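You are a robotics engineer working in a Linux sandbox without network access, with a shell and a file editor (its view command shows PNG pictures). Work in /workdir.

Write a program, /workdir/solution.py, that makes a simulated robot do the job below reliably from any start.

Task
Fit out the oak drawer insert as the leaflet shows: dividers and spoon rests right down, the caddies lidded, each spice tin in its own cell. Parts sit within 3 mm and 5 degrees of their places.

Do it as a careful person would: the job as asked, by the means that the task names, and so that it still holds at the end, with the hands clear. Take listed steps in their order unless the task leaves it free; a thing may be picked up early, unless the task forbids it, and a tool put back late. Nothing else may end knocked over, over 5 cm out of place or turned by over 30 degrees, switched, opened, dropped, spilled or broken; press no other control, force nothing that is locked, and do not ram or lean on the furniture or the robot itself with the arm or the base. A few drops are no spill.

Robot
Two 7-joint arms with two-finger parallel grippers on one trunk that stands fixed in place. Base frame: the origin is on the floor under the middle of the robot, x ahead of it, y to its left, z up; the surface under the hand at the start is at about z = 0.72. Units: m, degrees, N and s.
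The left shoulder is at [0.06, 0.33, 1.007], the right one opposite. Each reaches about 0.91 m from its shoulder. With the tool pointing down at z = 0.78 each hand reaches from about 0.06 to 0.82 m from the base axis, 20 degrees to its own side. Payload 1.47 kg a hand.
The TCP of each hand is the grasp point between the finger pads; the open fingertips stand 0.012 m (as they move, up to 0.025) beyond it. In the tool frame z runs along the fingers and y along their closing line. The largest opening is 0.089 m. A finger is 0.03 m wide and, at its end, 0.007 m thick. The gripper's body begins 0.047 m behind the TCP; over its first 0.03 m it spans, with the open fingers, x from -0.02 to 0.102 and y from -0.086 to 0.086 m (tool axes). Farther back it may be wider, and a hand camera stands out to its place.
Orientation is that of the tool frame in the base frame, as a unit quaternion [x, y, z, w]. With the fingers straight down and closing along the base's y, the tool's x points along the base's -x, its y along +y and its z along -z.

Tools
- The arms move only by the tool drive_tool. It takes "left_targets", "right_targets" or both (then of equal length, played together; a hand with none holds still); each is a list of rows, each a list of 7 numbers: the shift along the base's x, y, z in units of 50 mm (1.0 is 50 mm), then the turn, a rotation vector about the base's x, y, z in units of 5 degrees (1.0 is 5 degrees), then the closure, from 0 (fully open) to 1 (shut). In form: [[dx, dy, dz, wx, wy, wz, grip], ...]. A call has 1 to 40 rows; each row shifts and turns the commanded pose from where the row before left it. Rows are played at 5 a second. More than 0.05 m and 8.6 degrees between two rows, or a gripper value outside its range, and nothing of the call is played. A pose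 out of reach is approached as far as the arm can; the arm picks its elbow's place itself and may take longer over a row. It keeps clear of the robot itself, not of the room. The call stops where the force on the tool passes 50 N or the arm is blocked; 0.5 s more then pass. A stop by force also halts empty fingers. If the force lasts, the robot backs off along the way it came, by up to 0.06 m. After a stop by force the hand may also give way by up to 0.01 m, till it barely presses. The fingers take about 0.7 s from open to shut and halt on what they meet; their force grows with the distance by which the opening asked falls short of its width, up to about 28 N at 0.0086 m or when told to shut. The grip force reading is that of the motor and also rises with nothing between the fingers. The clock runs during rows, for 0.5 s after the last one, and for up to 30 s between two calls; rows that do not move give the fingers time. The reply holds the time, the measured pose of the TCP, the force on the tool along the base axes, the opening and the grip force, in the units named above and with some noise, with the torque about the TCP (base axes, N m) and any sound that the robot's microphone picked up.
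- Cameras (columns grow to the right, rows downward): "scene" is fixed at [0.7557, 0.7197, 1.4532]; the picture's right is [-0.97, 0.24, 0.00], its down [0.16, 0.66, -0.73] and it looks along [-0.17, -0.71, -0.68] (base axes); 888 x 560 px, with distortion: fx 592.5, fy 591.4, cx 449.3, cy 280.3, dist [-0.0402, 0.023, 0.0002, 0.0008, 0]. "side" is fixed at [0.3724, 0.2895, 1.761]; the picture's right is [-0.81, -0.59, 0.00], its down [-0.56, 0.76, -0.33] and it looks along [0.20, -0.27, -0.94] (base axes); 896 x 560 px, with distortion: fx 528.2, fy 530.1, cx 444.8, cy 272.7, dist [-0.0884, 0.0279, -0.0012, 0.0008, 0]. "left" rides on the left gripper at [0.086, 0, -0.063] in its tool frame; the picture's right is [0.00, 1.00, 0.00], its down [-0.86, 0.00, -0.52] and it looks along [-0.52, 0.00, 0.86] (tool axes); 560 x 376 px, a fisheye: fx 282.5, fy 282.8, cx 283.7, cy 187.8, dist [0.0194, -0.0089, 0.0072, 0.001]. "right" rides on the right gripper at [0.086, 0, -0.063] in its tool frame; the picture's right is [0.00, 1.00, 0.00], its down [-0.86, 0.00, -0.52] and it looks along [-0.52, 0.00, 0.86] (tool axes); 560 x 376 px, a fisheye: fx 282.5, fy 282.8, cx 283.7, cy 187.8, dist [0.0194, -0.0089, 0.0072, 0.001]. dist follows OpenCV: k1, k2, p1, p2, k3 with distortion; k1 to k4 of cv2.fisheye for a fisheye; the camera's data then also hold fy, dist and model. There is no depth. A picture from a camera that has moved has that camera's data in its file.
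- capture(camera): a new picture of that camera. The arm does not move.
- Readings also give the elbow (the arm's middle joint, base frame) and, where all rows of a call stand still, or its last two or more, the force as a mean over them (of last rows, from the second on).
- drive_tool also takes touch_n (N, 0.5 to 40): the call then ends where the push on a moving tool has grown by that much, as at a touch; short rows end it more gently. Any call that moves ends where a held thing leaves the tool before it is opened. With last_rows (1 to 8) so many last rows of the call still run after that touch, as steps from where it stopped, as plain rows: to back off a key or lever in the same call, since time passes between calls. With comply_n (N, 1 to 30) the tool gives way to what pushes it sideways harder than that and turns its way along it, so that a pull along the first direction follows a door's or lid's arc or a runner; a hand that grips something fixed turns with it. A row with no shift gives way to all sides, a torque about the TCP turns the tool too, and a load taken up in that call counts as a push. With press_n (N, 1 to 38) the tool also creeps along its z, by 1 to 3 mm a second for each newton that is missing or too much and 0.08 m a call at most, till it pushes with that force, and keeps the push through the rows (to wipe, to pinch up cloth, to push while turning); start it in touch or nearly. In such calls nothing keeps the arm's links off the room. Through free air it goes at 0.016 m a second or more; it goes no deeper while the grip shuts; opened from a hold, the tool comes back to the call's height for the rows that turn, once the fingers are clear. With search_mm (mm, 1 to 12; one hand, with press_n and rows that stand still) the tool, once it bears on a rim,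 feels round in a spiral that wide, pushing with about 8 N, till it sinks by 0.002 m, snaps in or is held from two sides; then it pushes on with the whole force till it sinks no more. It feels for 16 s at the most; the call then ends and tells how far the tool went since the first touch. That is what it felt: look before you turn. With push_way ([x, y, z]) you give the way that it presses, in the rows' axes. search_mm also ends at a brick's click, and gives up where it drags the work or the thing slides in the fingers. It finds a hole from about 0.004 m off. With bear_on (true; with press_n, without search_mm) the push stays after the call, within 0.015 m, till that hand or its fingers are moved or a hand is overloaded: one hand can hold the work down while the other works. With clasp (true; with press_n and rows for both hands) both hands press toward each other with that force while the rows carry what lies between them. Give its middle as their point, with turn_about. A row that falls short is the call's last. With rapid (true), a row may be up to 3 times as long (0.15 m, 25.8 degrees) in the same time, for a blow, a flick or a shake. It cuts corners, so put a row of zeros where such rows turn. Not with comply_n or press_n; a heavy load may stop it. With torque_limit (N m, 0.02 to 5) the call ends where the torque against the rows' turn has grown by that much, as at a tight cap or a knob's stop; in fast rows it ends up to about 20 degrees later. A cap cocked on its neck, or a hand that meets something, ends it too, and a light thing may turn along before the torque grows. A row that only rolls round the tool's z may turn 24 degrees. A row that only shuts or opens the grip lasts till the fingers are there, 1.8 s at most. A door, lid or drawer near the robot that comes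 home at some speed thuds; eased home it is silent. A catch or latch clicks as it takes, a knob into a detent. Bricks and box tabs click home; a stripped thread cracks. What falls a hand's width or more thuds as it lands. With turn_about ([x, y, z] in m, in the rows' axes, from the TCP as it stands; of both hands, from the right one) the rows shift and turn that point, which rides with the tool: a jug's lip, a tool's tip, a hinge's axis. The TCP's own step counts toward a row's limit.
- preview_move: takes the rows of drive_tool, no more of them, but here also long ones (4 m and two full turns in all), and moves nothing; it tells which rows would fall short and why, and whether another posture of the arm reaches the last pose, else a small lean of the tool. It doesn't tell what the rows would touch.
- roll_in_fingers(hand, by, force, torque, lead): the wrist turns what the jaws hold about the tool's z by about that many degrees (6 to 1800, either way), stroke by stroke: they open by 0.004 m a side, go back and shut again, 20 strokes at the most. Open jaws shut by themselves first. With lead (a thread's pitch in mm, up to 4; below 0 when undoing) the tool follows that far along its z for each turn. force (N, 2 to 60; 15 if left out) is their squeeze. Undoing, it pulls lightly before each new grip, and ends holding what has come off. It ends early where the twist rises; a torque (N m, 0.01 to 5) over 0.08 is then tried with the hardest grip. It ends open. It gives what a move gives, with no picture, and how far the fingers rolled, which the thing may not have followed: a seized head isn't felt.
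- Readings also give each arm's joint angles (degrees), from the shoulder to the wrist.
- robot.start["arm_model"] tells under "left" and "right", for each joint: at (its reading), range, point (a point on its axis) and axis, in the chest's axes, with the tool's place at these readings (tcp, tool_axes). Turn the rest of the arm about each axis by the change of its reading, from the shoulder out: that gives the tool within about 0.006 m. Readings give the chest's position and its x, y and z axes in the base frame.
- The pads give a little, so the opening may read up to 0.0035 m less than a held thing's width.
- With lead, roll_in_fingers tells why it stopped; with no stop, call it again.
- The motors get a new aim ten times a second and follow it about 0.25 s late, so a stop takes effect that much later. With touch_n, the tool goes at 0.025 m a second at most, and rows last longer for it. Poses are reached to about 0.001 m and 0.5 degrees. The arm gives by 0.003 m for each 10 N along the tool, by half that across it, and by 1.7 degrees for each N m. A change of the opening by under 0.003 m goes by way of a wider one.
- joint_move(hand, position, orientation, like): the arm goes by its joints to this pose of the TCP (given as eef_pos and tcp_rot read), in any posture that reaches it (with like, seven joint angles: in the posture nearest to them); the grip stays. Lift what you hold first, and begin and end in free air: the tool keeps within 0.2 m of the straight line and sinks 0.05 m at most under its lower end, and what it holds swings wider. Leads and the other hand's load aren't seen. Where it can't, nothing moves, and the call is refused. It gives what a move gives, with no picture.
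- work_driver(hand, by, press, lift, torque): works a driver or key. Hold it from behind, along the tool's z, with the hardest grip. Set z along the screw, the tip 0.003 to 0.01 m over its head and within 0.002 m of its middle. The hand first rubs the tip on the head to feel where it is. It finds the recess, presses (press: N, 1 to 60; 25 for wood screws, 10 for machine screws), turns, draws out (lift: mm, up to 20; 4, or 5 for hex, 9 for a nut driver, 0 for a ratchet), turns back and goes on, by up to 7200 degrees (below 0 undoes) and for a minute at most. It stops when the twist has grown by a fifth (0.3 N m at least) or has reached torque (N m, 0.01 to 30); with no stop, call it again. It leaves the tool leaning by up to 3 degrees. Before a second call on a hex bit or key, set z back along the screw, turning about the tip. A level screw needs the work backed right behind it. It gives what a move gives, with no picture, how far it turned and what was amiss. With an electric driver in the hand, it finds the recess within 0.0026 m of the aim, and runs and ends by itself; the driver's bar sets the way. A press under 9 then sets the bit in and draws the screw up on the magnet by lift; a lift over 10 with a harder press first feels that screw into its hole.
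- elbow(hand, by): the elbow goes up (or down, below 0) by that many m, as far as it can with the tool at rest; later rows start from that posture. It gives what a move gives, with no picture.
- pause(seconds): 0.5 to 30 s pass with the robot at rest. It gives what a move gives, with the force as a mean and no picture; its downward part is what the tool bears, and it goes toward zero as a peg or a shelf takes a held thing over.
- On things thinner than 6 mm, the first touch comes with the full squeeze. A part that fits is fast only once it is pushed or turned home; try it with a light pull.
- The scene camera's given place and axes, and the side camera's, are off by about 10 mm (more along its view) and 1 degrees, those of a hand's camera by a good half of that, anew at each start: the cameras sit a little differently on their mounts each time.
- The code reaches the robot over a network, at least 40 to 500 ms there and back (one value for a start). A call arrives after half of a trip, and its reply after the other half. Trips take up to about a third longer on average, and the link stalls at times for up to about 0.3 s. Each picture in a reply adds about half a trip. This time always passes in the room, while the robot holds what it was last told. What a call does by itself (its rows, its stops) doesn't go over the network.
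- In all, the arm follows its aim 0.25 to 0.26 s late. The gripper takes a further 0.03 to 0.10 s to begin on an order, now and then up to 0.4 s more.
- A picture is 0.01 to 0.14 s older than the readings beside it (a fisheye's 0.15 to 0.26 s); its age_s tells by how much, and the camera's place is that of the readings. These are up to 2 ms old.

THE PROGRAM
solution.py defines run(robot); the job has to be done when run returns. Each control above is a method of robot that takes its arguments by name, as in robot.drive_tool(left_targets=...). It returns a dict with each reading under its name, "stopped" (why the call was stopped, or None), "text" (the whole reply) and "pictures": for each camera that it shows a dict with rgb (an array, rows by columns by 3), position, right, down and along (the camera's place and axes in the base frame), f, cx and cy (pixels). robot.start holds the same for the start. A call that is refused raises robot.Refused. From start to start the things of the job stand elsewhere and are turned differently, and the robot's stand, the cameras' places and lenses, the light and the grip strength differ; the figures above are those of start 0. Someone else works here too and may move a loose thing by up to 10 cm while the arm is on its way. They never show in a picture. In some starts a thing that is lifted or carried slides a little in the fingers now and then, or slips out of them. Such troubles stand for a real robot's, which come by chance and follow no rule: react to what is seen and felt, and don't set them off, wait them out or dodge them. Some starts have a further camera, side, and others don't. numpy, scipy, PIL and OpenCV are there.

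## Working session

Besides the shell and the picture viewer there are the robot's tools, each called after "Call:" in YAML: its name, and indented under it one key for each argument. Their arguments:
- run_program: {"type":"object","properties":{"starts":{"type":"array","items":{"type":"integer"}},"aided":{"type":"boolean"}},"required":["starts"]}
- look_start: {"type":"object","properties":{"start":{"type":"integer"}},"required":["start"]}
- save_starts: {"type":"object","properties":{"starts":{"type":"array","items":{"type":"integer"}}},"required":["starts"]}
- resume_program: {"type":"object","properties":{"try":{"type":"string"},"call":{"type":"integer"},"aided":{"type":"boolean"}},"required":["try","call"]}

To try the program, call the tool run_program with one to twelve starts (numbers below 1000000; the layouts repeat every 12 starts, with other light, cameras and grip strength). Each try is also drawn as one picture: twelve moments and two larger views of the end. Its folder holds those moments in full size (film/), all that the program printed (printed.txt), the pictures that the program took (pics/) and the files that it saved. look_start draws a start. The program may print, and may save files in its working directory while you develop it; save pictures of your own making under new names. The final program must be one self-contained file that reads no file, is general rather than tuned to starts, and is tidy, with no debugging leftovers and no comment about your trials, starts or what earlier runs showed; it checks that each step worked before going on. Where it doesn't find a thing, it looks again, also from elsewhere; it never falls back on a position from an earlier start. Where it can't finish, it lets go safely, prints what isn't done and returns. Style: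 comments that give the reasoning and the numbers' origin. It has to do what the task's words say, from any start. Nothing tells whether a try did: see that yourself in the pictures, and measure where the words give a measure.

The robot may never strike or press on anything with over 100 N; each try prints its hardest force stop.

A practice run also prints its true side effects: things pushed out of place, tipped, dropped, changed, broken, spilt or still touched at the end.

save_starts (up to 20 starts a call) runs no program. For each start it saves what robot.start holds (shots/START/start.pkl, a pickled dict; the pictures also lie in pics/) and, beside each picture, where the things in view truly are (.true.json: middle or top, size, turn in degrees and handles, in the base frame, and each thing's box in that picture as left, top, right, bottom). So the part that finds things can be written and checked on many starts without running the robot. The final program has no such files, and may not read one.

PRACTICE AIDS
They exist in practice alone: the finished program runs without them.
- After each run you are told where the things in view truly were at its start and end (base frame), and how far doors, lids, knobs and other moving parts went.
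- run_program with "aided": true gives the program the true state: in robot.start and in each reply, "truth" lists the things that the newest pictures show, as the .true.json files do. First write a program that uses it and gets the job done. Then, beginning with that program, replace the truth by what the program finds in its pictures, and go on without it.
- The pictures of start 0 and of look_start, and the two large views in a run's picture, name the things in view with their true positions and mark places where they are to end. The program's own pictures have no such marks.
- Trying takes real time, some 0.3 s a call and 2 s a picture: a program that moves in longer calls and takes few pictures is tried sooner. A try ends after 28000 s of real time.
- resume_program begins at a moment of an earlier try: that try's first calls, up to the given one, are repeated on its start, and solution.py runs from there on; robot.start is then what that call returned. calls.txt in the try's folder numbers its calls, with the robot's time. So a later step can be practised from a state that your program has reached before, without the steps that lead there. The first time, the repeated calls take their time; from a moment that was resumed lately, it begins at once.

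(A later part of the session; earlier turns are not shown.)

```bash
cd /workdir; cat src/40_arms.py src/50_bench.py
```

```text
# ================================================================ the arms

WIDEST = 88.9
WRIST, REACH = 247, 712     # the last joint lies 247 mm behind the TCP and gets 725 mm from the shoulder
DOWNWARD = np.diag([1.0, -1.0, -1.0])
CAMERA = pose((86, 0, -63), turn(0, -31, 0) @ turn(0, 0, 90))       # in the tool frame, as given


class Mishap(Exception):
    """Something didn't work; what it concerns has to be looked at again."""


def attitude(yaw, tilt_x=0.0, tilt_y=0.0):
    """The tool pointing down with its camera toward a bearing, then tilted about the base's x and y."""
    return turn(tilt_x, tilt_y, 0) @ turn(0, 0, yaw) @ DOWNWARD


class Hand:
    def __init__(self, name, side):
        self.name, self.side = name, side
        self.shoulder = np.array([60, 330 * side, 1007.0])
        self.closure, self.parked = 0.0, False
        self.mount_error, self.white = np.eye(4), np.ones(3)

    def read(self, reply):
        def get(key):
            return np.array(reply[f"{self.name}_{key}"])
        self.at = pose(1000 * get("eef_pos"), Rotation.from_quat(get("tcp_rot")).as_matrix())
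        self.opening, self.squeeze = 1000 * float(get("opening")), float(get("finger_force"))
        self.force = get("wrist_force")

    def arm(self, tools):
        """From the shoulder to the wrist, were the tool at these poses."""
        return tools[..., :3, 3] - WRIST * tools[..., :3, 2] - self.shoulder

    def twist(self, tools):
        """From the arm's bearing to the camera's, with the tool's tilt taken out. The last joint's
        stops lie at 175 degrees either way, where the camera points at the shoulder."""
        x, z = tools[..., :3, 0], tools[..., :3, 2]
        return wrapped(bearing(x + z * x[..., 2:] / (1.000001 - z[..., 2:])) - bearing(self.arm(tools)))

    def angles(self, tool):
        """Yaw and tilt as attitude() takes them. No turn between two such yaws runs into a stop."""
        tilt = unit(np.cross(-UP, tool[:3, 2])) * angle(-UP, tool[:3, 2])
        return np.array([bearing(self.arm(tool)) + self.twist(tool), *tilt[:2]])

    def strain(self, tools, steepest=52):
        """How awkward poses are for the arm; inf where one is out of reach, now or 70 mm higher.
        A sideways tilt takes up 0.7 of its angle from the last joint's range, and with the wrist
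        close to the shoulder the elbow swings out."""
        arm = self.arm(tools)
        reach = np.maximum(np.linalg.norm(arm, axis=-1), np.linalg.norm(arm + 70 * UP, axis=-1))
        twist, tilt = np.abs(self.twist(tools)), angle(tools[..., :3, 2], -UP)
        cost = ((np.maximum(0, reach - 660) / 25) ** 2 + (np.maximum(0, 260 - arm[..., 0]) / 40) ** 2
                + (twist / 100) ** 4 + (tilt / 25) ** 2)
        possible = (reach < REACH) & (arm[..., 0] > 130) & (tilt < steepest) & (twist < np.minimum(135, 160 - 0.7 * tilt))
        return np.where(possible, cost, np.inf)

    def holds(self, width):
        # The pads give by up to 3.5 mm.
        return self.squeeze > 3 and -4.5 < self.opening - width < 3.5


class Arms:
    """Both arms behind a few plain moves. All moves start from the measured pose."""

    def __init__(self, robot):
        self.robot = robot
        self.hands = self.left, self.right = Hand("left", 1), Hand("right", -1)
        self.read(robot.start)

    def other(self, hand):
        return self.right if hand is self.left else self.left

    def read(self, reply):
        for hand in self.hands:
            hand.read(reply)
        log_reply(reply)  #D
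        return reply["stopped"]

    def play(self, rows, **options):
        """Play rows (mm and degrees) for one or both hands; returns why they were stopped, or None."""
        for first in range(0, max(map(len, rows.values())), 40):
            targets = {f"{hand.name}_targets": [[*map(float, row / np.repeat([50, 5], 3)), hand.closure]
                                                for row in own[first:first + 40]] for hand, own in rows.items()}
            stopped = self.read(self.robot.drive_tool(**targets, **options))
            if stopped:
                return stopped
        return None

    def move(self, targets, step=45, rigid=False, **options):
        """Straight to a pose for each hand, in rows of at most step mm and 8 degrees.
        With rigid, the second hand keeps its place to the first all the way."""
        ends = {hand: [np.r_[t[:3, 3], hand.angles(t)] for t in (hand.at, tool)] for hand, tool in targets.items()}
        count = int(np.ceil(max(max(1, np.linalg.norm((b - a)[:3]) / step, np.abs(b - a)[3:].sum() / 8)
                                for a, b in ends.values())))
        paths = {hand: [pose(p[:3], attitude(*p[3:])) for p in np.linspace(a, b, count + 1)] for hand, (a, b) in ends.items()}
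        lead = next(iter(paths.values()))
        for hand in targets:
            hand.parked = False
            if rigid:
                paths[hand] = [tool @ inverse(lead[0]) @ hand.at for tool in lead]
        return self.play({hand: [difference(b, a) for a, b in zip(path, path[1:])] for hand, path in paths.items()}, **options)

    def go(self, targets, step=45):
        """A move through free air, which has to arrive. It is taken up again only if nothing pushes back."""
        for _ in range(2):
            stopped = self.move(targets, step)
            if not stopped and all(np.linalg.norm(difference(tool, hand.at)[:3]) < 8 for hand, tool in targets.items()):
                return
            if stopped or any(np.linalg.norm(hand.force) > 5 for hand in targets):
                break
        raise Mishap(f"a move didn't arrive ({stopped or 'it fell short'})")

    def settle(self, targets, within):
        """Friction in the joints leaves a move 1 to 3 mm short, and a full correction overshoots:
        take up 70 percent of the error until it is within limits (three shifts, three turns)."""
        for _ in range(5):
            errors = {hand: difference(tool, hand.at) for hand, tool in targets.items()}
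            if (all((np.abs(error) < within).all() for error in errors.values())
                    or self.play({hand: [0.7 * np.clip(error, -4, 4)] for hand, error in errors.items()})):
                return

    def open_to(self, hands, opening):
        for hand in hands:
            hand.closure = float(np.clip(1 - opening / WIDEST, 0, 1))
        # The fingers may start 0.5 s late and need 0.7 s for their whole way.
        self.play({hand: [np.zeros(6)] * 4 for hand in hands})

    def look(self, hand):
        # A picture is up to 0.26 s older than the pose given with it: stand still first.
        self.play({hand: [np.zeros(6)]})
        reply = self.robot.capture(camera=hand.name)
        log_picture(reply, hand)  #D
        return View(reply["pictures"][hand.name], hand)

    def unwind(self, hand, tool):
        """Go to a pose by the joints, elbow up. Left to itself the elbow wanders sideways over
        many moves, where it can meet the wall."""
        self.read(self.robot.joint_move(
            hand=hand.name, position=(tool[:3, 3] / 1000).tolist(),
            orientation=Rotation.from_matrix(tool[:3, :3]).as_quat().tolist(),
            like=[float(-hand.side * bearing(hand.arm(tool))), -10, 0, 125, 0, 55, float(hand.side * hand.twist(tool))]))


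class Load:
    """A part in the fingers of one hand or both. holds: each tool's pose in the part's frame."""

    def __init__(self, arms, part, holds, width):
        self.arms, self.part, self.holds, self.width = arms, part, holds, width
        self.follow()
        self.taken_from = part.at

    def secure(self):
        return all(hand.holds(self.width) for hand in self.holds)

    def follow(self):
        """The part's pose from the hands'. Of two hands, their places say more than their turns."""
        pads = 20 * np.vstack([np.eye(3), -np.eye(3)])
        own = np.vstack([apply(hold, pads) for hold in self.holds.values()])
        there = np.vstack([apply(hand.at, pads) for hand in self.holds])
        rotation = Rotation.align_vectors(there - there.mean(0), own - own.mean(0))[0].as_matrix()
        self.part.at = pose(there.mean(0) - rotation @ own.mean(0), rotation)

    def above(self, at, height):
        """A pose of the part raised, if need be, till it and the hands are all above a height."""
        points = [apply(hold, hand_shape(self.width).points) for hold in self.holds.values()]
        return raised(at, max(0, height - apply(at, np.vstack([self.part.shape.corners, *points]))[:, 2].min()))

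    def move(self, at, step, **options):
        change = at @ inverse(self.part.at)
        stopped = self.arms.move({hand: change @ hand.at for hand in self.holds}, step, rigid=True, **options)
        self.follow()
        if not self.secure():
            raise Mishap(f"the {self.part.name} has left the fingers")
        return stopped

    def carry(self, at, step=20):
        """Take the part through free air, as Arms.go does a hand."""
        for _ in range(2):
            stopped = self.move(at, step)
            if not stopped and np.linalg.norm(difference(at, self.part.at)[:3]) < 8:
                return
            if np.linalg.norm(sum(hand.force for hand in self.holds)) > 5:
                break
        raise Mishap(f"the {self.part.name} didn't arrive ({stopped or 'it fell short'})")

    def settle(self, at, within):
        """As Arms.settle, for the part's foot."""
        for _ in range(10):
            error = difference(at, self.part.at)
            log("settle", error.round(2).tolist())  #D
            if (np.abs(error) < within).all() or self.move(nudged(self.part.at, 0.7 * error, self.part.at[:3, 3]), 5):
                return


# ================================================================ what stands where

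SEEN, SURE = 0.4, 0.6   # support from which a fit is believed, and from which no better one is sought
BENCH = np.array([(240, -570), (860, 490)])     # the part of the table that the hands can reach


class Part(Thing):
    def __init__(self, kind):
        super().__init__(kind.shape, None, kind.name)
        self.kind = kind
        self.place = self.seat = None   # once it is fitted: the number of its place, its pose in the insert
        self.checked = False            # seen there from all round
        self.last = None                # where it last was, if it has ever gone astray
        self.failed = []                # tool poses with which it couldn't be picked up


class Bench:
    """What is known of the things on the table."""

    def __init__(self):
        self.table = 720.0              # as given; the calibration measures it
        self.insert = Part(INSERT)
        self.parts = [Part(place.kind) for place in LEAFLET]
        self.racks, self.spots = [], []

    def scene(self, *without):
        return [t for t in [self.insert] + self.parts + self.racks if t.at is not None and t not in without]

    def missing(self):
        return [p for p in [self.insert] + self.parts if p.at is None and p.place is None]

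    def put(self, part, at):
        """Note a part's pose, or None for one that has gone astray. The insert takes its parts along."""
        if at is None and part.at is not None:
            part.last = part.middle
        part.at, part.place, part.checked = at, None, False
        for fitted in self.parts:
            if fitted.place is not None:
                fitted.at = None if self.insert.at is None else self.insert.at @ fitted.seat

    def note_layout(self):
        """Note the racks, which the dividers stand in, and where on the table the kit's parts stood."""
        for kind in (LONG, CROSS):
            poses = [p.at for p in self.parts if p.kind is kind and p.at is not None]
            if poses:
                at = pose(np.mean(poses, 0)[:3, 3], poses[0][:3, :3])
                slots = sorted((inverse(at) @ other)[1, 3] for other in poses)
                self.racks.append(Thing(Shape(rack_solids(kind.shape.size[0], slots)), at, "rack"))
        self.spots = [thing.middle for thing in self.scene()]

    # ------------------------------------------------------------ room

    def top_under(self, points, margin, part):
        """Height of the highest thing, but for the part, within a margin of the verticals through points."""
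        top = self.table
        for thing in self.scene(part):
            outline = cv2.convexHull(np.float32(thing.corners[:, :2]))
            if any(cv2.pointPolygonTest(outline, (float(x), float(y)), True) > -margin for x, y in points[:, :2]):
                top = max(top, thing.corners[:, 2].max())
        return top

    def clearance(self, tools, points, part):
        """For each tool pose, the distance of the hand's points from all but the part (up to 8 mm)."""
        points = points @ tools[:, :3, :3].transpose(0, 2, 1) + tools[:, None, :3, 3]
        height = points[..., 2] - self.table
        # Beyond the kit stand things that aren't modelled (the leaflet, the wall): the hand keeps
        # within a funnel that opens upward from 50 mm outside the outermost parts' middles.
        known = np.array(self.spots + [thing.middle for thing in self.scene()])[:, :2]
        outside = np.maximum(points[..., :2] - known.max(0), (BENCH[0, 0], known[:, 1].min()) - points[..., :2]).max(2)
        distance = np.minimum(np.minimum(height, 8), np.minimum(50 + 0.4 * height, 130) - outside)
        low = (height < 130) & (distance.min(1) > 0)[:, None]
        if low.any():
            points, nearest = points[low], distance[low]
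            least, most = points.min(0) - 8, points.max(0) + 8
            for thing in self.scene(part):
                if (thing.corners.max(0) > least).all() and (thing.corners.min(0) < most).all():
                    nearest = np.minimum(nearest, thing.distance(points))
            distance[low] = nearest
        return distance.min(1)

    def gap(self, shape, at, part):
        """How far a shape at a pose is from the table and from all but the part; below 0 if sunk in."""
        points = apply(at, shape.points)
        core = apply(at, shape.points - 2 * shape.normals.sum(1))       # 2 mm inside its edges
        others = self.scene(part)
        if points[:, 2].min() < self.table - 3 or any((t.distance(core) < -0.5).mean() > 0.02 for t in others):
            return -1.0
        return max(0, min([points[:, 2].min() - self.table] + [t.distance(points).min() for t in others]))

    # ------------------------------------------------------------ finding things

    def best_fit(self, part, poses, views, doubt):
        """Fit a part from each of some poses; the best of those in which it could lie, with its support."""
        best = (0.0, poses[0])
        for at in poses:
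            trial = Thing(part.shape, at)
            score = fit(trial, views, self.scene(), doubt)
            if score > 0.5 * SEEN:      # it may have caught on the wrong one of like edges, such as teeth
                score = fit(trial, views, self.scene(), doubt, (11, 11, 0, 0, 0, 200 / part.shape.size.max()))
            gap = self.gap(part.shape, trial.at, part)
            log("candidate", part.name, round(score, 2), show(trial.at), round(gap, 1))  #D
            if score > best[0] and 0 <= gap < RACK + 2:
                best = (score, trial.at)
        return best

    def seek(self, part, views, area, lies, level, rises, doubt, count):
        """The best fit from the count likeliest poses that differ, or from its flips."""
        kind, poses = part.kind, []
        for at in proposals(kind, lies, level, rises, views, area, self.scene()):
            if (not any(np.less(kind.mismatch(at, other), (10, 20)).all() for other in poses)
                    and self.gap(kind.shape, raised(at, 3), part) >= 0):
                poses.append(at)
            if len(poses) == count:
                break
        if not poses:
            return 0.0, None
        score, at = self.best_fit(part, poses, views, doubt)
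        flipped = [at @ flip for flip in kind.flips if len(lies) > 1 or flip[2, 2] > 0.9]
        return max((score, at), self.best_fit(part, flipped, views, doubt) if flipped else (0, at), key=lambda found: found[0])

    def find(self, part, views, area=BENCH):
        """Look for a part that stands upright, on the table or in its rack."""
        level = self.table + RACK * (part.kind in (LONG, CROSS))
        score, at = self.seek(part, views, area, [np.eye(3)], level, 0, (5, 5, 1, 0.01, 0.01, 5), 5)
        log("find", part.name, round(score, 2), at is not None and show(at))  #D
        if score > SEEN:
            self.put(part, at)
        elif part.last is None and at is not None:
            part.last = at[:3, 3]

    def find_fallen(self, part, views, area):
        """Look for a part in any pose, up to 75 mm over the table: flat on a face, or else leaning."""
        flat = [lie for lie in part.kind.lies if np.abs(lie[2]).max() > 0.9999]
        score, at = self.seek(part, views, area, flat, self.table, 15, (5, 5, 5, 0.01, 0.01, 5), 10)
        log("hunt flat", part.name, round(score, 2), at is not None and show(at))  #D
        if score < SURE:
            leaning = self.seek(part, views, area, part.kind.lies, self.table, 12, (5, 5, 5, 10, 10, 10), 24)
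            log("hunt leaning", part.name, round(leaning[0], 2), leaning[1] is not None and show(leaning[1]))  #D
            if leaning[0] > score + 0.04:
                score, at = leaning
        if score > SEEN:
            self.put(part, at)

    def confirm(self, part, views, least=SEEN):
        """Refine a resting part's pose in new views; if they don't bear it out, it has gone astray."""
        trial, radius = Thing(part.shape, part.at), part.shape.size.max() / 2
        score = fit(trial, views, self.scene(part), (2, 2, 0.2, 0.01, 0.01, min(3, 100 / radius)),
                    (6, 6, 0, 0, 0, min(6, 350 / radius)))
        log("confirm", part.name, round(score, 2), delta(trial.at, part.at))  #D
        self.put(part, trial.at if score > least else None)
        return score > least

    def take_in(self, part, views, spot):
        """Look for a part in views about a spot, and see whether the loose things there still stand as they did."""
        area = np.array([spot[:2] - 130, spot[:2] + 130])
        near = [p for p in [self.insert] + self.parts if p.at is not None and p.place is None
                and p.distance(np.array([[*spot[:2], p.middle[2]]]), 999.0)[0] < 110]
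        # The insert goes first, as it hides most; the others last, as the part may be hiding them.
        for thing in sorted(near + [part], key=lambda p: (p is not self.insert, p is not part)):
            if thing.at is None or not self.confirm(thing, views, 0.8 * SEEN):
                (self.find if thing is self.insert else self.find_fallen)(thing, views, area)
```

```bash
cd /workdir; cat src/60_plans.py src/90_debug.py; cat lg raw
```

```text
# ================================================================ choosing grips

GAP, RELEASE = 5, 2.5   # mm between each pad and a part on the way in, and on letting go

# holds: each tool's pose in the part's frame. place: where the part is to go. lean: how the closing
# fingers will turn the part, in its frame. relay: a plan for the other hand, which takes over at place.
Plan = collections.namedtuple("Plan", "cost holds width place lean relay", defaults=(np.eye(4), None))


def cheapest(plans):
    return min((plan for plan in plans if np.isfinite(plan.cost)), key=lambda plan: plan.cost, default=None)


class Planner:
    def __init__(self, bench, hands):
        self.bench, self.hands = bench, hands

    def cost(self, hand, tools, width, gap, part=None):
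        """Strain, plus a price for coming near things with the fingers a gap wider than width, or shut on it."""
        costs = hand.strain(tools)
        usable = np.isfinite(costs)
        if usable.any():
            tips = spots((-15, 0, 15), both_ways(width / 2, width / 2 + 7), fingertip(width))
            room = self.bench.clearance(tools[usable], np.vstack([hand_shape(width + 2 * gap).points, tips]), part)
            costs[usable] += np.where(room > 1, 12 / np.maximum(room, 1), np.inf)
        return costs

    def pick_cost(self, hand, tools, width, part):
        costs = self.cost(hand, tools, width, GAP, part)
        for failed in part.failed:
            costs += 15 * (np.abs(tools - failed)[:, :3] < (0.2, 0.2, 0.2, 6)).all((1, 2))
        return costs

    def direct(self, part, place):
        """The easiest hand and grip that suit both where the part is and a place, or None."""
        symmetries, plans = part.kind.symmetries, []
        # The part ends turned from place by the difference of the symmetries that it is picked up and put down in.
        ends = place @ symmetries[None, :] @ symmetries.transpose(0, 2, 1)[:, None]
        turning = angle(ends[..., :3, 0], part.at[:3, 0]) / 60
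        for hand, grip in itertools.product(self.hands, part.kind.grips):
            holds = symmetries @ grip.tool
            if max(hand.strain(at @ holds).min() for at in (part.at, place)) + grip.flaw < (plans[-1].cost if plans else np.inf):
                costs = (grip.flaw + turning + self.pick_cost(hand, part.at @ holds, grip.width, part)[:, None]
                         + self.cost(hand, place @ holds, grip.width, RELEASE, part))
                i, j = np.unravel_index(costs.argmin(), costs.shape)
                if costs[i, j] < (plans[-1].cost if plans else np.inf):
                    plans.append(Plan(costs[i, j], {hand: holds[i]}, grip.width, ends[i, j]))
        return cheapest(plans)

    def two_handed(self, part, place):
        """A long divider goes in both hands, which sets each end as well as one hand sets a small
        part. Cameras face inward. For reach the wrists swing outward, and where that isn't enough
        the divider is leaned toward the robot about its foot, as far as the rack's play allows."""
        toward_left, plans = np.sign(part.at[1, 0]), []
        for swing, lean in itertools.product((10, 15, 20, 25, 30), (0, 2, 4, 5, 6, 7, 8)):
            holds, leaning, cost = {}, pose(rotation=turn(-lean * toward_left, 0, 0)), 2 * lean
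            for hand in self.hands:
                end = hand.side * toward_left
                holds[hand] = LONG.grip((0, 0, 90 - 90 * end), 8, np.array([158 * end, 0, 33]), swing).tool
                cost += (self.pick_cost(hand, (part.at @ leaning @ holds[hand])[None], 8, part)[0]
                         + self.cost(hand, (place @ holds[hand])[None], 8, RELEASE, part)[0])
            plans.append(Plan(cost, holds, 8, place, leaning))
        return cheapest(plans)

    def into(self, part, place):
        """A plan for taking a part to its place in one go; only one that stands about upright goes so."""
        if angle(part.at[:3, 2], UP) > 25:
            return None
        if part.kind is LONG:
            return self.two_handed(part, place) if angle(part.at[:3, 0], place[:3, 0]) < 60 else None
        return self.direct(part, place)

    def free_places(self, part, rotation):
        """Poses on the table between the robot and the kit, with 45 mm of room for the fingers."""
        corners = part.shape.corners @ rotation.T
        outline = np.vstack(np.linspace(corners, corners[::-1], 12))
        places = [pose((x, y, self.bench.table) - np.r_[corners.mean(0)[:2], corners[:, 2].min()], rotation)
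                  for y in (0, 100, -100, 200, -200, 300, -300) for x in (370, 335, 300)]
        return [at for at in places if self.bench.top_under(outline + at[:3, 3], 45, part) == self.bench.table]

    def options(self, hand, part, at, picking):
        """All of a hand's ways to hold a part at a pose, as plans."""
        plans = []
        for grip in part.kind.grips:
            holds = part.kind.symmetries @ grip.tool
            costs = (self.pick_cost(hand, at @ holds, grip.width, part) if picking
                     else self.cost(hand, at @ holds, grip.width, RELEASE, part))
            plans += [Plan(grip.flaw + c, {hand: hold}, grip.width, at) for c, hold in zip(costs, holds) if np.isfinite(c)]
        return plans

    def meeting(self, part, first, second):
        """The first plan with the second as its relay, at the pose in the air that suits both arms best."""
        ((giver, give),), ((taker, take),) = first.holds.items(), second.holds.items()
        # Either hand is open by GAP at some time, and neither knows the part to better than 2 mm.
        room = Thing(hand_shape(first.width + 2 * GAP), give).distance(apply(take, hand_shape(second.width + 2 * GAP).points), 15.0).min()
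        if room < 4:
            return first._replace(cost=np.inf)
        at = meeting_attitudes(taker.side) @ inverse(take)
        at[:, :3, 3] += (400, 0, self.bench.table + 190) - (at @ (give + take) / 2)[:, :3, 3]
        costs = giver.strain(at @ give, 75) + taker.strain(at @ take, 75)
        # Each wrist stays on its own side, and a long part stays about level.
        apart = taker.side * (taker.arm(at @ take) + taker.shoulder - giver.arm(at @ give) - giver.shoulder)[:, 1]
        costs[(apart < 150) | (np.ptp(at[:, 2, :3] @ part.shape.corners.T, axis=1) > 120)] = np.inf
        return first._replace(cost=first.cost + second.cost + costs.min() / 2 + 30 / room, place=at[costs.argmin()], relay=second)

    def hand_over(self, part, rotation):
        """A plan for standing a part upright on a free place: one hand takes it as it lies, and the
        other takes it over in the air, from the top."""
        plans = []
        for (giver, taker), place in itertools.product((self.hands, self.hands[::-1]), self.free_places(part, rotation)[:1]):
            firsts, seconds = self.options(giver, part, part.at, True), self.options(taker, part, place, False)
            if not (firsts and seconds):
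                continue
            # Pairs are tried cheapest first, leaving out those whose hands' bodies would be within 130 mm.
            bodies = [np.array([apply(p.holds[hand], (0, 0, -95)) for p in ways]) for hand, ways in ((giver, firsts), (taker, seconds))]
            costs = np.add.outer([p.cost for p in firsts], [p.cost for p in seconds])
            costs[np.linalg.norm(bodies[0][:, None] - bodies[1], axis=2) < 130] = np.inf
            for i, j in zip(*np.unravel_index(np.argsort(costs, axis=None)[:6000], costs.shape)):
                if costs[i, j] + 4 >= (plans[0].cost if plans else np.inf):
                    break
                plans = sorted(plans + [self.meeting(part, firsts[i], seconds[j])], key=lambda plan: plan.cost)[:1]
        return cheapest(plans)

    def view(self, spot, direction, height):
        """The hand and tool pose that most easily see a spot from a direction, 235 mm off, with all
        of the hand above a height; None if neither gets there."""
        toward = Rotation.align_vectors([-direction], [UP])[0].as_matrix()
        tools = np.array([pose(spot + 235 * direction, toward @ turn(0, 0, roll)) @ inverse(CAMERA) for roll in range(0, 360, 15)])
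        tools[:, :3, 3] += np.outer([max(0, height - apply(tool, hand_shape(WIDEST).points)[:, 2].min()) for tool in tools],
                                    direction / direction[2])
        costs = np.array([self.cost(hand, tools, WIDEST, 0) + 2 * (hand.side * spot[1] < 0) for hand in self.hands])
        i, j = np.unravel_index(costs.argmin(), costs.shape)
        return (self.hands[i], tools[j]) if np.isfinite(costs[i, j]) else None


@functools.lru_cache(None)
def meeting_attitudes(side):
    """Tool attitudes for a hand-over: any yaw, and tilted toward the other arm's side."""
    tilts = [(0, 0)] + [(-side * tilt * np.cos(a), tilt * np.sin(a)) for tilt in (20, 40, 55, 70) for a in np.radians([-60, -30, 0, 30, 60])]
    return np.array([pose(rotation=attitude(yaw, *tilt)) for yaw in range(0, 360, 20) for tilt in tilts])


import time as _time, pickle as _pickle
DROPS = set()
_LOG = {"t": 0, "n": 0, "f": None, "truth": {}, "dropped": set()}
np.set_printoptions(suppress=True, linewidth=250, legacy="1.25")
def log(*a):
    if _LOG["f"] is None: _LOG["f"] = open("log.txt", "w")
    print("%6.1f c%d cpu%d" % (_LOG["t"], _LOG["n"], _time.process_time()), *a, file=_LOG["f"], flush=True)
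def show(T): return "%.1f %.1f %.1f yaw %.1f tilt %.1f" % (*T[:3, 3], np.degrees(np.arctan2(T[1, 0], T[0, 0])), angle(T[:3, 2], UP))
def delta(A, B): return difference(A, B).round(2).tolist()
def log_reply(r):
    _LOG["n"] += _LOG["t"] > 0 or r["t"] > 0; _LOG["t"] = r["t"]
    if "rng" not in _LOG: _LOG["rng"] = np.random.default_rng(int(abs(r["left_eef_pos"][0] + r["right_eef_pos"][1]) * 1e4))
    snd = [l for l in r["text"].split("\n") if "sound" in l.lower() or "thud" in l or "heard" in l]
    log("  >", *["%s %s o%.1f/%.0f F%s j%s" % (h[0], (1000 * np.array(r[h + "_eef_pos"])).round(1).tolist(), 1000 * r[h + "_opening"], r[h + "_finger_force"], np.round(r[h + "_wrist_force"]).astype(int).tolist(), np.round(r[h + "_joint angles"]).astype(int)[[2, 5, 6]].tolist() + [int(1000 * r[h + "_elbow"][1])]) for h in ("left", "right")], r["stopped"] or "", snd or "")
def log_picture(r, hand):
    _LOG["n"] += 1
    b = _LOG["job"].bench
    with open("pics.pkl", "ab") as f:
        _pickle.dump(dict(n=_LOG["n"], hand=hand.name, at=hand.at, opening=hand.opening, mount=hand.mount_error, truth=r.get("truth"), scene=[(t.name, t.at) for t in b.scene() if t.name != "rack"], table=b.table,
                          racks=[(t.at, list(zip(t.shape.stuff, t.shape.round, np.stack([t.shape.centres - t.shape.halves, t.shape.centres + t.shape.halves], 2)))) for t in b.racks], spots=b.spots), f)
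    for t in r.get("truth") or []:
        key = (t["name"], tuple(t["centre"]), t["yaw"], t["tilt"])
        if key not in _LOG["truth"]: _LOG["truth"][key] = 1; log("  truth", *key)
def inject(job, at):
    part, load, rng = job.load.part, job.load, _LOG["rng"]
    n = job.bench.parts.index(part)
    if n in DROPS and n not in _LOG["dropped"]:
        _LOG["dropped"].add(n)
        share = rng.uniform(0, 1) ** 1.5
        mid = nudged(part.at, share * difference(at, part.at), part.at[:3, 3])
        load.carry(mid)
        log("DROP", part.name, round(share, 2))
        keep = {h: h.closure for h in load.holds}
        way = unit(at[:3, 3] - part.at[:3, 3]) * rng.uniform(3, 18)
        for h in load.holds: h.closure = float(max(0, 1 - (load.width + 4) / WIDEST))
        job.arms.play({h: [np.r_[way, 0, 0, 0]] * 2 + [np.zeros(6)] * 2 for h in load.holds})
        for h in load.holds: h.closure = keep[h]
        job.arms.play({h: [np.zeros(6)] * 3 for h in load.holds})
        load.follow()
        if not load.secure(): raise Mishap("dropped on purpose")
_init = Job.__init__
def _hook(self, robot): _LOG["job"] = self; _init(self, robot)
Job.__init__ = _hook
#!/bin/bash
# lg RUN START [from-pattern] [width] [to-pattern]: condensed log
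f=$(ls -d /workdir/runs/$1_start$2)/log.txt
grep -v 'candidate\|truth\|  >\|settle\|proposals' $f | sed -e 's/array(//g; s/])/]/g; s/stopped in row [0-9]* ([a-z]* hand): //; s/the force on the tool changed by as much as was asked; the commanded pose now lies on the row.s line, as far along as the tool got/touch/; s/ cpu[0-9]*//; s/^ *[0-9.]* //; s/  */ /g; s/, / /g; s/\.0\b//g' | sed -n "/${3:-.}/,/${5:-XXXX}/p" | cut -c1-${4:-150}
#!/bin/bash
# raw RUN START from to hand(l|r|b)
awk -v a=$3 -v b=$4 '{n=substr($2,2)+0; if(n>=a&&n<=b) print}' /workdir/runs/$1_start$2/log.txt | grep -v 'candidate\|settle' | sed -e 's/ cpu[0-9]*//; s/array(//g; s/stopped in row/row/; s/; the commanded.*//; s/the force on the tool changed by as much as was asked/touch/; s/  */ /g' | { if [ "$5" = l ]; then sed 's/ r \[[^j]*j\[[^]]*\]//'; elif [ "$5" = r ]; then sed 's/> l \[[^j]*j\[[^]]*\]/>/'; else cat; fi; } | cut -c1-170
```

```bash
cd /workdir; cat src/70_job.py
```

```text
# ================================================================ the job

SAFE = 120              # mm over the table at which an empty hand travels: the lids' knobs end at 90
SQUEEZE = 10            # the grip is at its hardest when asked for 8.6 mm less than the width
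IN_PLACE = (2.5, 4)     # mm and degrees: the 3 and 5 asked for, less what the pictures may be off by
TRIES = 9               # for each place


class Job:
    def __init__(self, robot):
        self.arms, self.bench = Arms(robot), Bench()
        self.planner = Planner(self.bench, self.arms.hands)
        self.load = None
        self.tries = collections.Counter()
        self.searched = collections.defaultdict(list)       # part: the spots where it was sought in vain

    # ------------------------------------------------------------ getting about

    def lifted(self, tool, height, way=UP):
        """A tool's pose drawn back along a way, if need be, till all of the hand is that high over the table."""
        lowest = apply(tool, hand_shape(WIDEST / 2).points)[:, 2].min() - self.bench.table
        return pose(way / way[2] * max(0, height - lowest)) @ tool

    def rise(self, hands):
        if any(self.lifted(hand.at, SAFE - 10)[2, 3] > hand.at[2, 3] for hand in hands):
            self.arms.move({hand: self.lifted(hand.at, SAFE) for hand in hands}, 25)

    def home(self, hand):
        return pose((400, 340 * hand.side, self.bench.table + 250), attitude(0))

    def park(self, hand):
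        if not hand.parked:
            self.rise([hand])
            hand.closure = 0.0
            self.arms.move({hand: self.home(hand)})
            self.arms.unwind(hand, self.home(hand))
            hand.parked = True

    def travel(self, targets):
        """Take empty hands up, across and down, with the other one out of the way."""
        for hand in self.arms.hands:
            if hand not in targets:
                self.park(hand)
        self.rise(targets)
        over = {hand: self.lifted(tool, SAFE) for hand, tool in targets.items()}
        self.arms.go(over)
        if any(over[hand][2, 3] > tool[2, 3] + 1 for hand, tool in targets.items()):
            self.arms.go(targets, 25)

    def view_from(self, hand, tool):
        hand.closure = 0.0
        self.travel({hand: tool})
        return self.arms.look(hand)

    def views_about(self, spot, first=45):
        """Views of a spot from straight above and from four sides, as far as the arms get there."""
        spot = np.array([*np.clip(spot[:2], *BENCH), self.bench.table + 35])
        directions = [turn(0, 0, yaw) @ turn(0, 33, 0) @ UP for yaw in range(first, first + 360, 90)] + [UP]
        stations = [self.planner.view(spot, direction, self.bench.table + SAFE) for direction in directions]
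        stations = sorted(filter(None, stations), key=lambda s: (s[0].parked, s[0].side, s[0].twist(s[1])))
        return [self.view_from(*station) for station in stations]

    # ------------------------------------------------------------ finding things

    def survey(self):
        """Pictures of the whole bench, each hand over its own half. The camera looks 31 degrees
        back toward the fingers, so a tool tilted outward by nearly that looks straight down."""
        stations = [(420, 330, 210, 0, -20), (580, 390, 190, 0, -25), (720, 350, 190, 0, -30), (720, 180, 190, 0, -30),
                    (690, 30, 190, -10, -30), (560, 190, 190, 0, -25), (540, 20, 210, 0, -25), (450, 120, 170, 0, -10)]
        return [self.view_from(hand, pose((x, y * hand.side, self.bench.table + z), attitude(0, tilt_x * hand.side, tilt_y)))
                for hand in self.arms.hands for x, y, z, tilt_x, tilt_y in stations]

    def views_round_insert(self):
        """Near views of the insert with the hands turned and tilted every way, for calibrate()."""
        stations = [(0, 150, 150, -100, -20, 0), (20, 70, 140, -125, 0, 0), (-20, 140, 130, 0, 0, -10),
                    (0, 120, 150, 90, 0, 0), (0, 190, 140, 100, 20, 0)]
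        return [self.view_from(hand, pose(self.bench.insert.at[:3, 3] + (x, y * hand.side, z),
                                          attitude(yaw * hand.side, tilt_x * hand.side, tilt_y)))
                for hand in self.arms.hands[::-1] for x, y, z, yaw, tilt_x, tilt_y in stations]

    def take_stock(self):
        """Find the insert, calibrate the cameras on it, and find the parts."""
        bench, insert = self.bench, Thing(INSERT.shape)
        for hand in self.arms.hands:
            self.rise([hand])
            self.arms.unwind(hand, self.home(hand))
            hand.parked = True
        views = self.survey()
        bench.insert.at = insert.at = proposals(INSERT, [np.eye(3)], bench.table, 0, views, BENCH, [])[0]
        views += self.views_round_insert()
        bench.insert.at = None
        calibrate(insert, views, [], self.arms.hands)
        # Its outline is the same either way round; the grooves and the channel aren't.
        insert = max(insert, Thing(INSERT.shape, insert.at @ pose(rotation=turn(0, 0, 180))), key=lambda way: support(way, views, [])[0])
        if calibrate(insert, views, [], self.arms.hands) < SEEN:
            raise Mishap("the insert isn't to be seen")
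        bench.insert.at, bench.table = insert.at, insert.at[2, 3]
        log("insert", show(insert.at), [delta(h.mount_error, np.eye(4)) for h in self.arms.hands])  #D
        for part in bench.parts:
            bench.find(part, views)
        bench.note_layout()

    def search(self):
        """Look for each thing that has gone astray: about where it last was, then ever farther off."""
        grid = spots((360, 560, 760), (-420, -210, 0, 210, 420), self.bench.table)
        while True:
            wanted = [(part, spot) for part in self.bench.missing()
                      for spot in sorted([*grid, part.last, part.last] if part.last is not None else grid,
                                         key=lambda s: 0 if part.last is None else np.linalg.norm(s - part.last)
                                         )[len(self.searched[part]):]]
            if not wanted:
                return
            part, spot = wanted[0]
            self.searched[part].append(spot)
            log("search", part.name, spot.round())  #D
            self.bench.take_in(part, self.views_about(spot, 45 * len(self.searched[part])), spot)
            if part.at is not None:
                del self.searched[part]

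    # ------------------------------------------------------------ handling a part

    def pick(self, part, planner):
        """Plan, look at the part once more from just above it, and take hold of it; returns the plan."""
        arms, bench = self.arms, self.bench
        for _ in range(3):
            plan, believed = planner(), part.corners
            if plan is None:
                return None
            log("plan", part.name, round(plan.cost, 1), plan.width, {h.name: (h.angles(part.at @ t).round(), t[:3, 3].round()) for h, t in plan.holds.items()})  #D
            # The fingers come in as steeply as the pads' planes allow.
            closing = part.at[:3, :3] @ next(iter(plan.holds.values()))[:3, 1]
            way, top = unit(UP - closing * closing[2]), part.corners[:, 2].max() - bench.table
            for hand in plan.holds:
                hand.closure = 0.0 if plan.width < 10 else float(max(0, 1 - (plan.width + 40) / WIDEST))
            around = max(top, 60, bench.top_under(part.corners, 70, part) - bench.table)
            self.travel({hand: self.lifted(part.at @ plan.lean @ hold, around + 12, way) for hand, hold in plan.holds.items()})
            if not bench.confirm(part, [arms.look(hand) for hand in plan.holds], 0.8 * SEEN):
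                raise Mishap(f"the {part.name} isn't where it was")
            if np.abs(part.corners - believed).max() < 4:
                break
        hands, tools = list(plan.holds), {hand: part.at @ plan.lean @ hold for hand, hold in plan.holds.items()}
        part.failed += tools.values()
        arms.open_to(hands, plan.width + 2 * GAP)
        for targets, within in (({hand: self.lifted(tool, top + 3, way) for hand, tool in tools.items()}, (1.2, 1.2, 2, 1, 1, 1)),
                                (tools, (1, 1, 0.8, 1, 1, 1))):
            if arms.move(targets, 4, touch_n=5):
                raise Mishap(f"the fingers met something by the {part.name}")
            arms.settle(targets, within)
        self.load = self.close_on(part, plan, tools)
        del part.failed[-len(hands):]
        return plan

    def close_on(self, part, plan, tools):
        """Shut the fingers, which were to be at these tool poses; returns the load."""
        holds = {}
        for hand, tool in tools.items():
            # The pads centre the part and square it up; only errors within their plane remain.
            error = inverse(tool) @ hand.at
            holds[hand] = plan.holds[hand] @ pose(error[:3, 3] * [1, 0, 1], turn(0, turn_vector(error[:3, :3])[1], 0))
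        self.arms.open_to(tools, plan.width - SQUEEZE)
        if not all(hand.holds(plan.width) for hand in tools):
            self.arms.open_to(tools, max(plan.width, *(hand.opening for hand in tools)) + 2 * GAP)
            raise Mishap(f"the fingers didn't get the {part.name}")
        return Load(self.arms, part, holds, plan.width)

    def transport(self, place):
        """Lift the load and carry it to above a place, 15 mm clear of all that stands in between
        and of any part that may stand there unnoticed (62 mm)."""
        load, part = self.load, self.load.part
        swept = np.vstack(np.linspace(part.corners, apply(place, part.shape.corners), 30))
        height = max(self.bench.top_under(swept, 20, part), self.bench.table + 62) + 15
        load.carry(load.above(part.at, height), 12)
        inject(self, load.above(place, height))  #D
        load.carry(load.above(place, height))

    def let_go(self):
        load, self.load = self.load, None
        self.arms.open_to(load.holds, max(load.width, *(hand.opening for hand in load.holds)) + 2 * RELEASE)
        self.arms.move({hand: self.lifted(hand.at, SAFE - 10) for hand in load.holds}, 10)
        self.arms.open_to(load.holds, WIDEST)

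    def set_down(self, rotations):
        """Put the load down on a free place, in the first of these rotations that the arms can manage."""
        load, part = self.load, self.load.part
        for rotation in rotations:
            costs = [(sum(self.planner.cost(hand, (at @ hold)[None], load.width, RELEASE, part)[0]
                          for hand, hold in load.holds.items()) + abs(at[1, 3]) / 100, at)
                     for at in self.planner.free_places(part, rotation)]
            cost, place = min(costs, key=lambda option: option[0], default=(np.inf, None))
            if np.isfinite(cost):
                break
        else:
            raise Mishap(f"there is no room to put the {part.name} down")
        self.transport(place)
        load.move(raised(place, 12), 5, touch_n=4)
        load.settle(raised(place, 12), (2, 2, 3, 0.7, 0.7, 2))
        load.move(raised(place, -10), 1.5, touch_n=4)
        self.bench.put(part, raised(place, 0) if angle(part.at[:3, 2], place[:3, 2]) > 3 else pose((*part.at[:2, 3], place[2, 3]), place[:3, :3]))
        self.let_go()

    def free_hands(self):
        """Put down whatever is held. Failing that, sink till it rests on something and let go there."""
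        if self.load is None:
            return
        load = self.load
        try:
            if load.secure():
                return self.set_down([load.taken_from[:3, :3], load.part.at[:3, :3]])
        except Mishap as mishap:
            print(mishap)
        if any(hand.squeeze > 3 and hand.opening > 3 for hand in load.holds):
            sink = min(hand.at[2, 3] for hand in load.holds) - self.bench.table - 25
            self.arms.move({hand: raised(hand.at, -sink) for hand in load.holds}, 2.5, touch_n=4)
        load.follow()
        self.bench.put(load.part, None)
        self.let_go()

    def stand_up(self, part, rotation):
        """Stand a part that can't be fitted from where it lies upright on a free place."""
        arms, planner = self.arms, self.planner

        def one_hand_or_two():
            alone = [planner.direct(part, at) for at in planner.free_places(part, rotation)[:1]]
            return cheapest(plan for plan in alone if plan and plan.cost < 18) or planner.hand_over(part, rotation)

        plan = self.pick(part, one_hand_or_two)
        if plan is None:
            return False
        if plan.relay:
            # Long parts are brought clear of the kit before they are turned.
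            self.load.carry(self.load.above(part.at, self.bench.table + SAFE), 12)
            self.load.carry(self.load.above(pose(apply(plan.place, part.shape.middle) - part.middle) @ part.at, self.bench.table + SAFE))
            self.load.carry(plan.place)
            self.take_over(part, plan.relay)
            rotation = plan.relay.place[:3, :3]
        else:
            rotation = plan.place[:3, :3]
        self.set_down([rotation])
        return True

    def take_over(self, part, plan):
        """Pass the load to the other hand."""
        arms, (giver,), ((taker, hold),) = self.arms, self.load.holds, plan.holds.items()
        tool, width = part.at @ hold, self.load.width
        log("take over", taker.name, taker.angles(tool).round(), plan.width, hold[:3, 3].round())  #D
        arms.open_to([taker], plan.width + 2 * GAP)
        try:
            arms.go({taker: tool @ pose(-130 * UP)})
            arms.go({taker: tool @ pose(-60 * UP)}, 20)
            arms.settle({taker: tool @ pose(-60 * UP)}, (1, 1, 1, 1, 1, 1))
            if arms.move({taker: tool}, 4, touch_n=4):
                raise Mishap(f"the fingers met something by the {part.name}")
            arms.settle({taker: tool}, (0.8, 0.8, 0.8, 1, 1, 1))
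            self.load = self.close_on(part, plan, {taker: tool})
            self.load.taken_from = plan.place
            arms.open_to([giver], width + 2 * GAP)
        finally:
            spare = arms.other(*self.load.holds)
            arms.move({spare: spare.at @ pose(-110 * UP)}, 10)
            self.park(spare)

    # ------------------------------------------------------------ fitting a part

    def filler(self, number):
        return next((part for part in self.bench.parts if part.place == number), None)

    def target(self, number):
        """Where a place of the leaflet is now. A lid's is on its caddy, which has 1.5 mm of play."""
        seat = LEAFLET[number].seat
        if LEAFLET[number].kind is LID:
            caddy = min((p.seat for p in self.bench.parts if p.kind is CADDY), key=lambda s: np.linalg.norm((s - seat)[:2, 3]))
            seat = pose((*caddy[:2, 3], seat[2, 3]), turn(0, 0, bearing(caddy[:3, 0])))
        return self.bench.insert.at @ seat

    def accept(self, part, number):
        """Count a part as fitted if it is in that place."""
        mismatch = part.kind.mismatch(part.at, self.target(number))
        log("accept", part.name, np.round(mismatch, 2), (inverse(self.target(number)) @ part.at)[:3, 3].round(1))  #D
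        if np.less(mismatch, IN_PLACE).all():
            part.place, part.seat = number, inverse(self.bench.insert.at) @ part.at
        return part.place == number

    def witness(self, part, holder):
        """A view of a held cross divider's face, which its own hand's camera sees only edge on."""
        hand = self.arms.other(holder)
        out = unit(part.at[:3, 1] * [1, 1, 0] * np.sign(part.at[1, 1]) * hand.side)
        tool = pose(part.middle + 130 * out + 160 * UP, attitude(bearing(out), *20 * np.cross(UP, out)[:2]))
        self.arms.go({hand: tool})
        view = self.arms.look(hand)
        self.arms.go({hand: pose(80 * out) @ tool})
        # The two cameras differ by up to 1 mm: move this view so that it agrees on the insert.
        seen = Thing(INSERT.shape, self.bench.insert.at)
        if fit(seen, [view], self.bench.scene(self.bench.insert), (1, 1, 0.5, 0.01, 0.01, 0.2)) > SEEN:
            view.given = self.bench.insert.at @ inverse(seen.at) @ view.given
        return view

    def look_in_hand(self, doubtful):
        """See where the insert is, and whether the part has slid in the fingers. The pick is more
        exact than this picture, so a slide of under 2 mm is believed only when there is doubt."""
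        load, part, bench = self.load, self.load.part, self.bench
        views = [self.arms.look(hand) for hand in load.holds]
        load.follow()
        if not bench.confirm(bench.insert, views, 0.8 * SEEN):
            raise Mishap("the insert isn't where it was")
        if part.kind is LONG:
            return
        (hand,), seen = load.holds, Thing(part.shape, part.at, held=True)
        view = self.witness(part, hand) if part.kind is CROSS else views[0]
        score = fit(seen, [view], bench.scene(part), (3, 1, 3, 0.1, 3, 3 if part.kind is LID else 0.1),
                    (6, 0, 6, 0, 7, 0), hand.at[:3, :3])
        closing = hand.at[:3, 1]        # along this line the pads say more than the picture
        seen.at = pose(closing * (closing @ (part.middle - seen.middle))) @ seen.at
        slide = np.linalg.norm(seen.corners - part.corners, axis=1).max()
        log("hand fit", round(score, 2), round(slide, 1), (np.reshape(delta(seen.at, part.at), (2, 3)) @ hand.at[:3, :3]).round(1).ravel())  #D
        if score > 0.7 * SEEN and (slide > 2 or doubtful):
            load.holds[hand] = inverse(seen.at) @ hand.at
            load.follow()

    def lower(self, place, depth):
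        """Put the load down into a place that is depth deep; returns whether it is well in.
        A push of 5 N is felt for sure, and doesn't yet turn a part in a shallow grip."""
        load, part = self.load, self.load.part
        if load.move(raised(place, depth + 3), 3, touch_n=5):
            return False
        # The tightest places leave 0.5 mm a side and 1.5 mm of chamfer; 0.25 degrees is 0.45 mm at a cross divider's end.
        load.settle(raised(place, depth + 3), (0.5, 0.5, 1.5, 0.6, 0.6, 0.25 if part.kind in (LONG, CROSS) else 0.6))
        # Nothing guides a tin, which has 3.5 mm of play: it is centred once more just over the floor.
        if part.kind in TINS.values() and not load.move(raised(place, 4), 1.5, touch_n=5):
            load.settle(raised(place, 3), (0.5, 0.5, 1.5, 0.8, 0.8, 5))
        short = depth
        for force in (5, 7, 10, 10):
            before = short
            stopped = load.move(raised(place, -4), 1.5, touch_n=force)
            short = (part.corners - apply(place, part.shape.corners))[:, 2].max()
            log("lowered", bool(stopped), round(short, 2), delta(part.at, place), [h.force for h in load.holds])  #D
            if short < 1.5 or (force > 5 and before - short < 1):
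                break
        return short < max(2.5, 0.25 * depth)

    def fit_part(self, part, number):
        """Take a part to a place; returns False if no grip suits both ends."""
        bench, arms = self.bench, self.arms
        plan = self.pick(part, lambda: self.planner.into(part, self.target(number)))
        if plan is None:
            return False
        turned = inverse(self.target(number)) @ plan.place          # by one of its symmetries
        depth = PLUG if part.kind is LID else RIM - LEAFLET[number].seat[2, 3]
        self.transport(raised(plan.place, depth + 15))
        # No camera sees a divider's ends well: if it catches, it is tried a little farther along.
        for attempt, along in enumerate((0, 0, 2, -2, 4, -4) if part.kind in (LONG, CROSS) else (0, 0, 0, 0)):
            self.look_in_hand(attempt > 0)
            place = self.target(number) @ turned
            if self.lower(place @ pose((along, 0, 0)), depth):
                break
            self.load.carry(raised(place, depth + 18), 8)
        else:
            raise Mishap(f"the {part.name} doesn't go down")
        hands = list(self.load.holds)
        self.let_go()
        bench.put(part, place)
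        views = [arms.look(hand) for hand in hands]
        if not (self.measure(part, views) and self.accept(part, number)):
            raise Mishap(f"the {part.name} isn't seen in its place")
        return True

    def measure(self, part, views):
        """Fit a part that should be in the insert, free in every way; returns whether it shows."""
        seen, radius = Thing(part.shape, part.at), part.shape.size.max() / 2
        score = fit(seen, views, self.bench.scene(part), (1.5, 1.5, 1.5, 1, 40 / radius, 40 / radius), axes=part.at[:3, :3])
        log("measure", part.name, round(score, 2), delta(seen.at, part.at))  #D
        self.bench.put(part, seen.at if score > 0.7 * SEEN else None)
        return part.at is not None

    def fill(self, number):
        """Get one place filled, or one step nearer to that."""
        bench = self.bench
        loose = [p for p in bench.parts if p.kind is LEAFLET[number].kind and p.place is None and p.at is not None]
        if bench.insert.at is None or not loose:
            raise Mishap(f"the {LEAFLET[number].kind.name if bench.insert.at is not None else 'insert'} isn't to be found")
        # One that has fallen may lie in the way of the others.
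        part = min(loose, key=lambda p: (p.last is None, np.linalg.norm(p.middle[:2] - (300, 0))))
        log("==== step", number, part.name)  #D
        if self.accept(part, number):
            return
        try:
            if self.fit_part(part, number) or self.stand_up(part, self.target(number)[:3, :3]):
                return
            # No grip fits in beside it: the nearest loose part is moved out of the way.
            others = [p for p in bench.parts if p is not part and p.place is None and p.at is not None]
            part = min(others, key=lambda p: part.distance(apply(p.at, p.shape.points), 99.0).min(), default=part)
            if not self.stand_up(part, turn(0, 0, bearing(part.at[:3, 0]))):
                raise Mishap(f"no grip suits the {part.name}")
        except (Mishap, self.arms.robot.Refused):
            if self.load is None:
                bench.put(part, None)
            raise

    def inspect(self, step):
        """Look at a finished step from all round. Spoon rests, lids and tins lie open to whatever
        happens later, so they are looked at every time."""
        bench = self.bench
        middle = np.mean([self.target(n)[:3, 3] for n, place in enumerate(LEAFLET) if place.step == step], 0)
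        log("==== inspect", step)  #D
        views = self.views_about(middle)
        if not bench.confirm(bench.insert, views, 0.8 * SEEN):
            raise Mishap("the insert isn't where it was")
        for part in bench.parts:
            number = part.place
            if number is not None and (LEAFLET[number].step == step or part.kind not in (LONG, CROSS, CADDY)):
                part.checked = self.measure(part, views) and self.accept(part, number)

    def undone(self):
        return [n for n in range(len(LEAFLET)) if not (self.filler(n) and self.filler(n).checked)]

    def advance(self):
        """Work on the earliest step that isn't done; returns False when there is nothing more to try."""
        undone = self.undone()
        due = [n for n in undone if LEAFLET[n].step == LEAFLET[undone[0]].step]
        empty = [n for n in due if not self.filler(n)]
        # After three tries at one place the step's others come first, which may clear the way.
        number = min(empty or due, key=lambda n: self.tries[n] // 3, default=None)
        if number is None or self.tries[number] >= TRIES:
            return False
        self.tries[number] += 1
        self.free_hands()
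        self.search()
        if empty:
            self.fill(number)
        else:
            self.inspect(LEAFLET[number].step)
        return True

    def attempt(self, action):
        """Do something that may go wrong; returns its result, or True after a mishap."""
        try:
            return action()
        except (Mishap, self.arms.robot.Refused) as mishap:
            print("Mishap:", mishap)
            log("MISHAP", mishap)  #D
            return True

    def run(self):
        for _ in range(3):
            if self.bench.insert.at is None or not self.bench.spots:
                self.attempt(self.take_stock)
        while self.bench.spots and self.attempt(self.advance):
            pass
        self.attempt(self.free_hands)
        for hand in self.arms.hands:
            self.attempt(functools.partial(self.park, hand))
        left = [f"{LEAFLET[n].kind.name} (step {LEAFLET[n].step})" for n in self.undone()]
        print("Not done: " + ", ".join(left) if left else "All parts are in their places.")


def run(robot):
    Job(robot).run()
```

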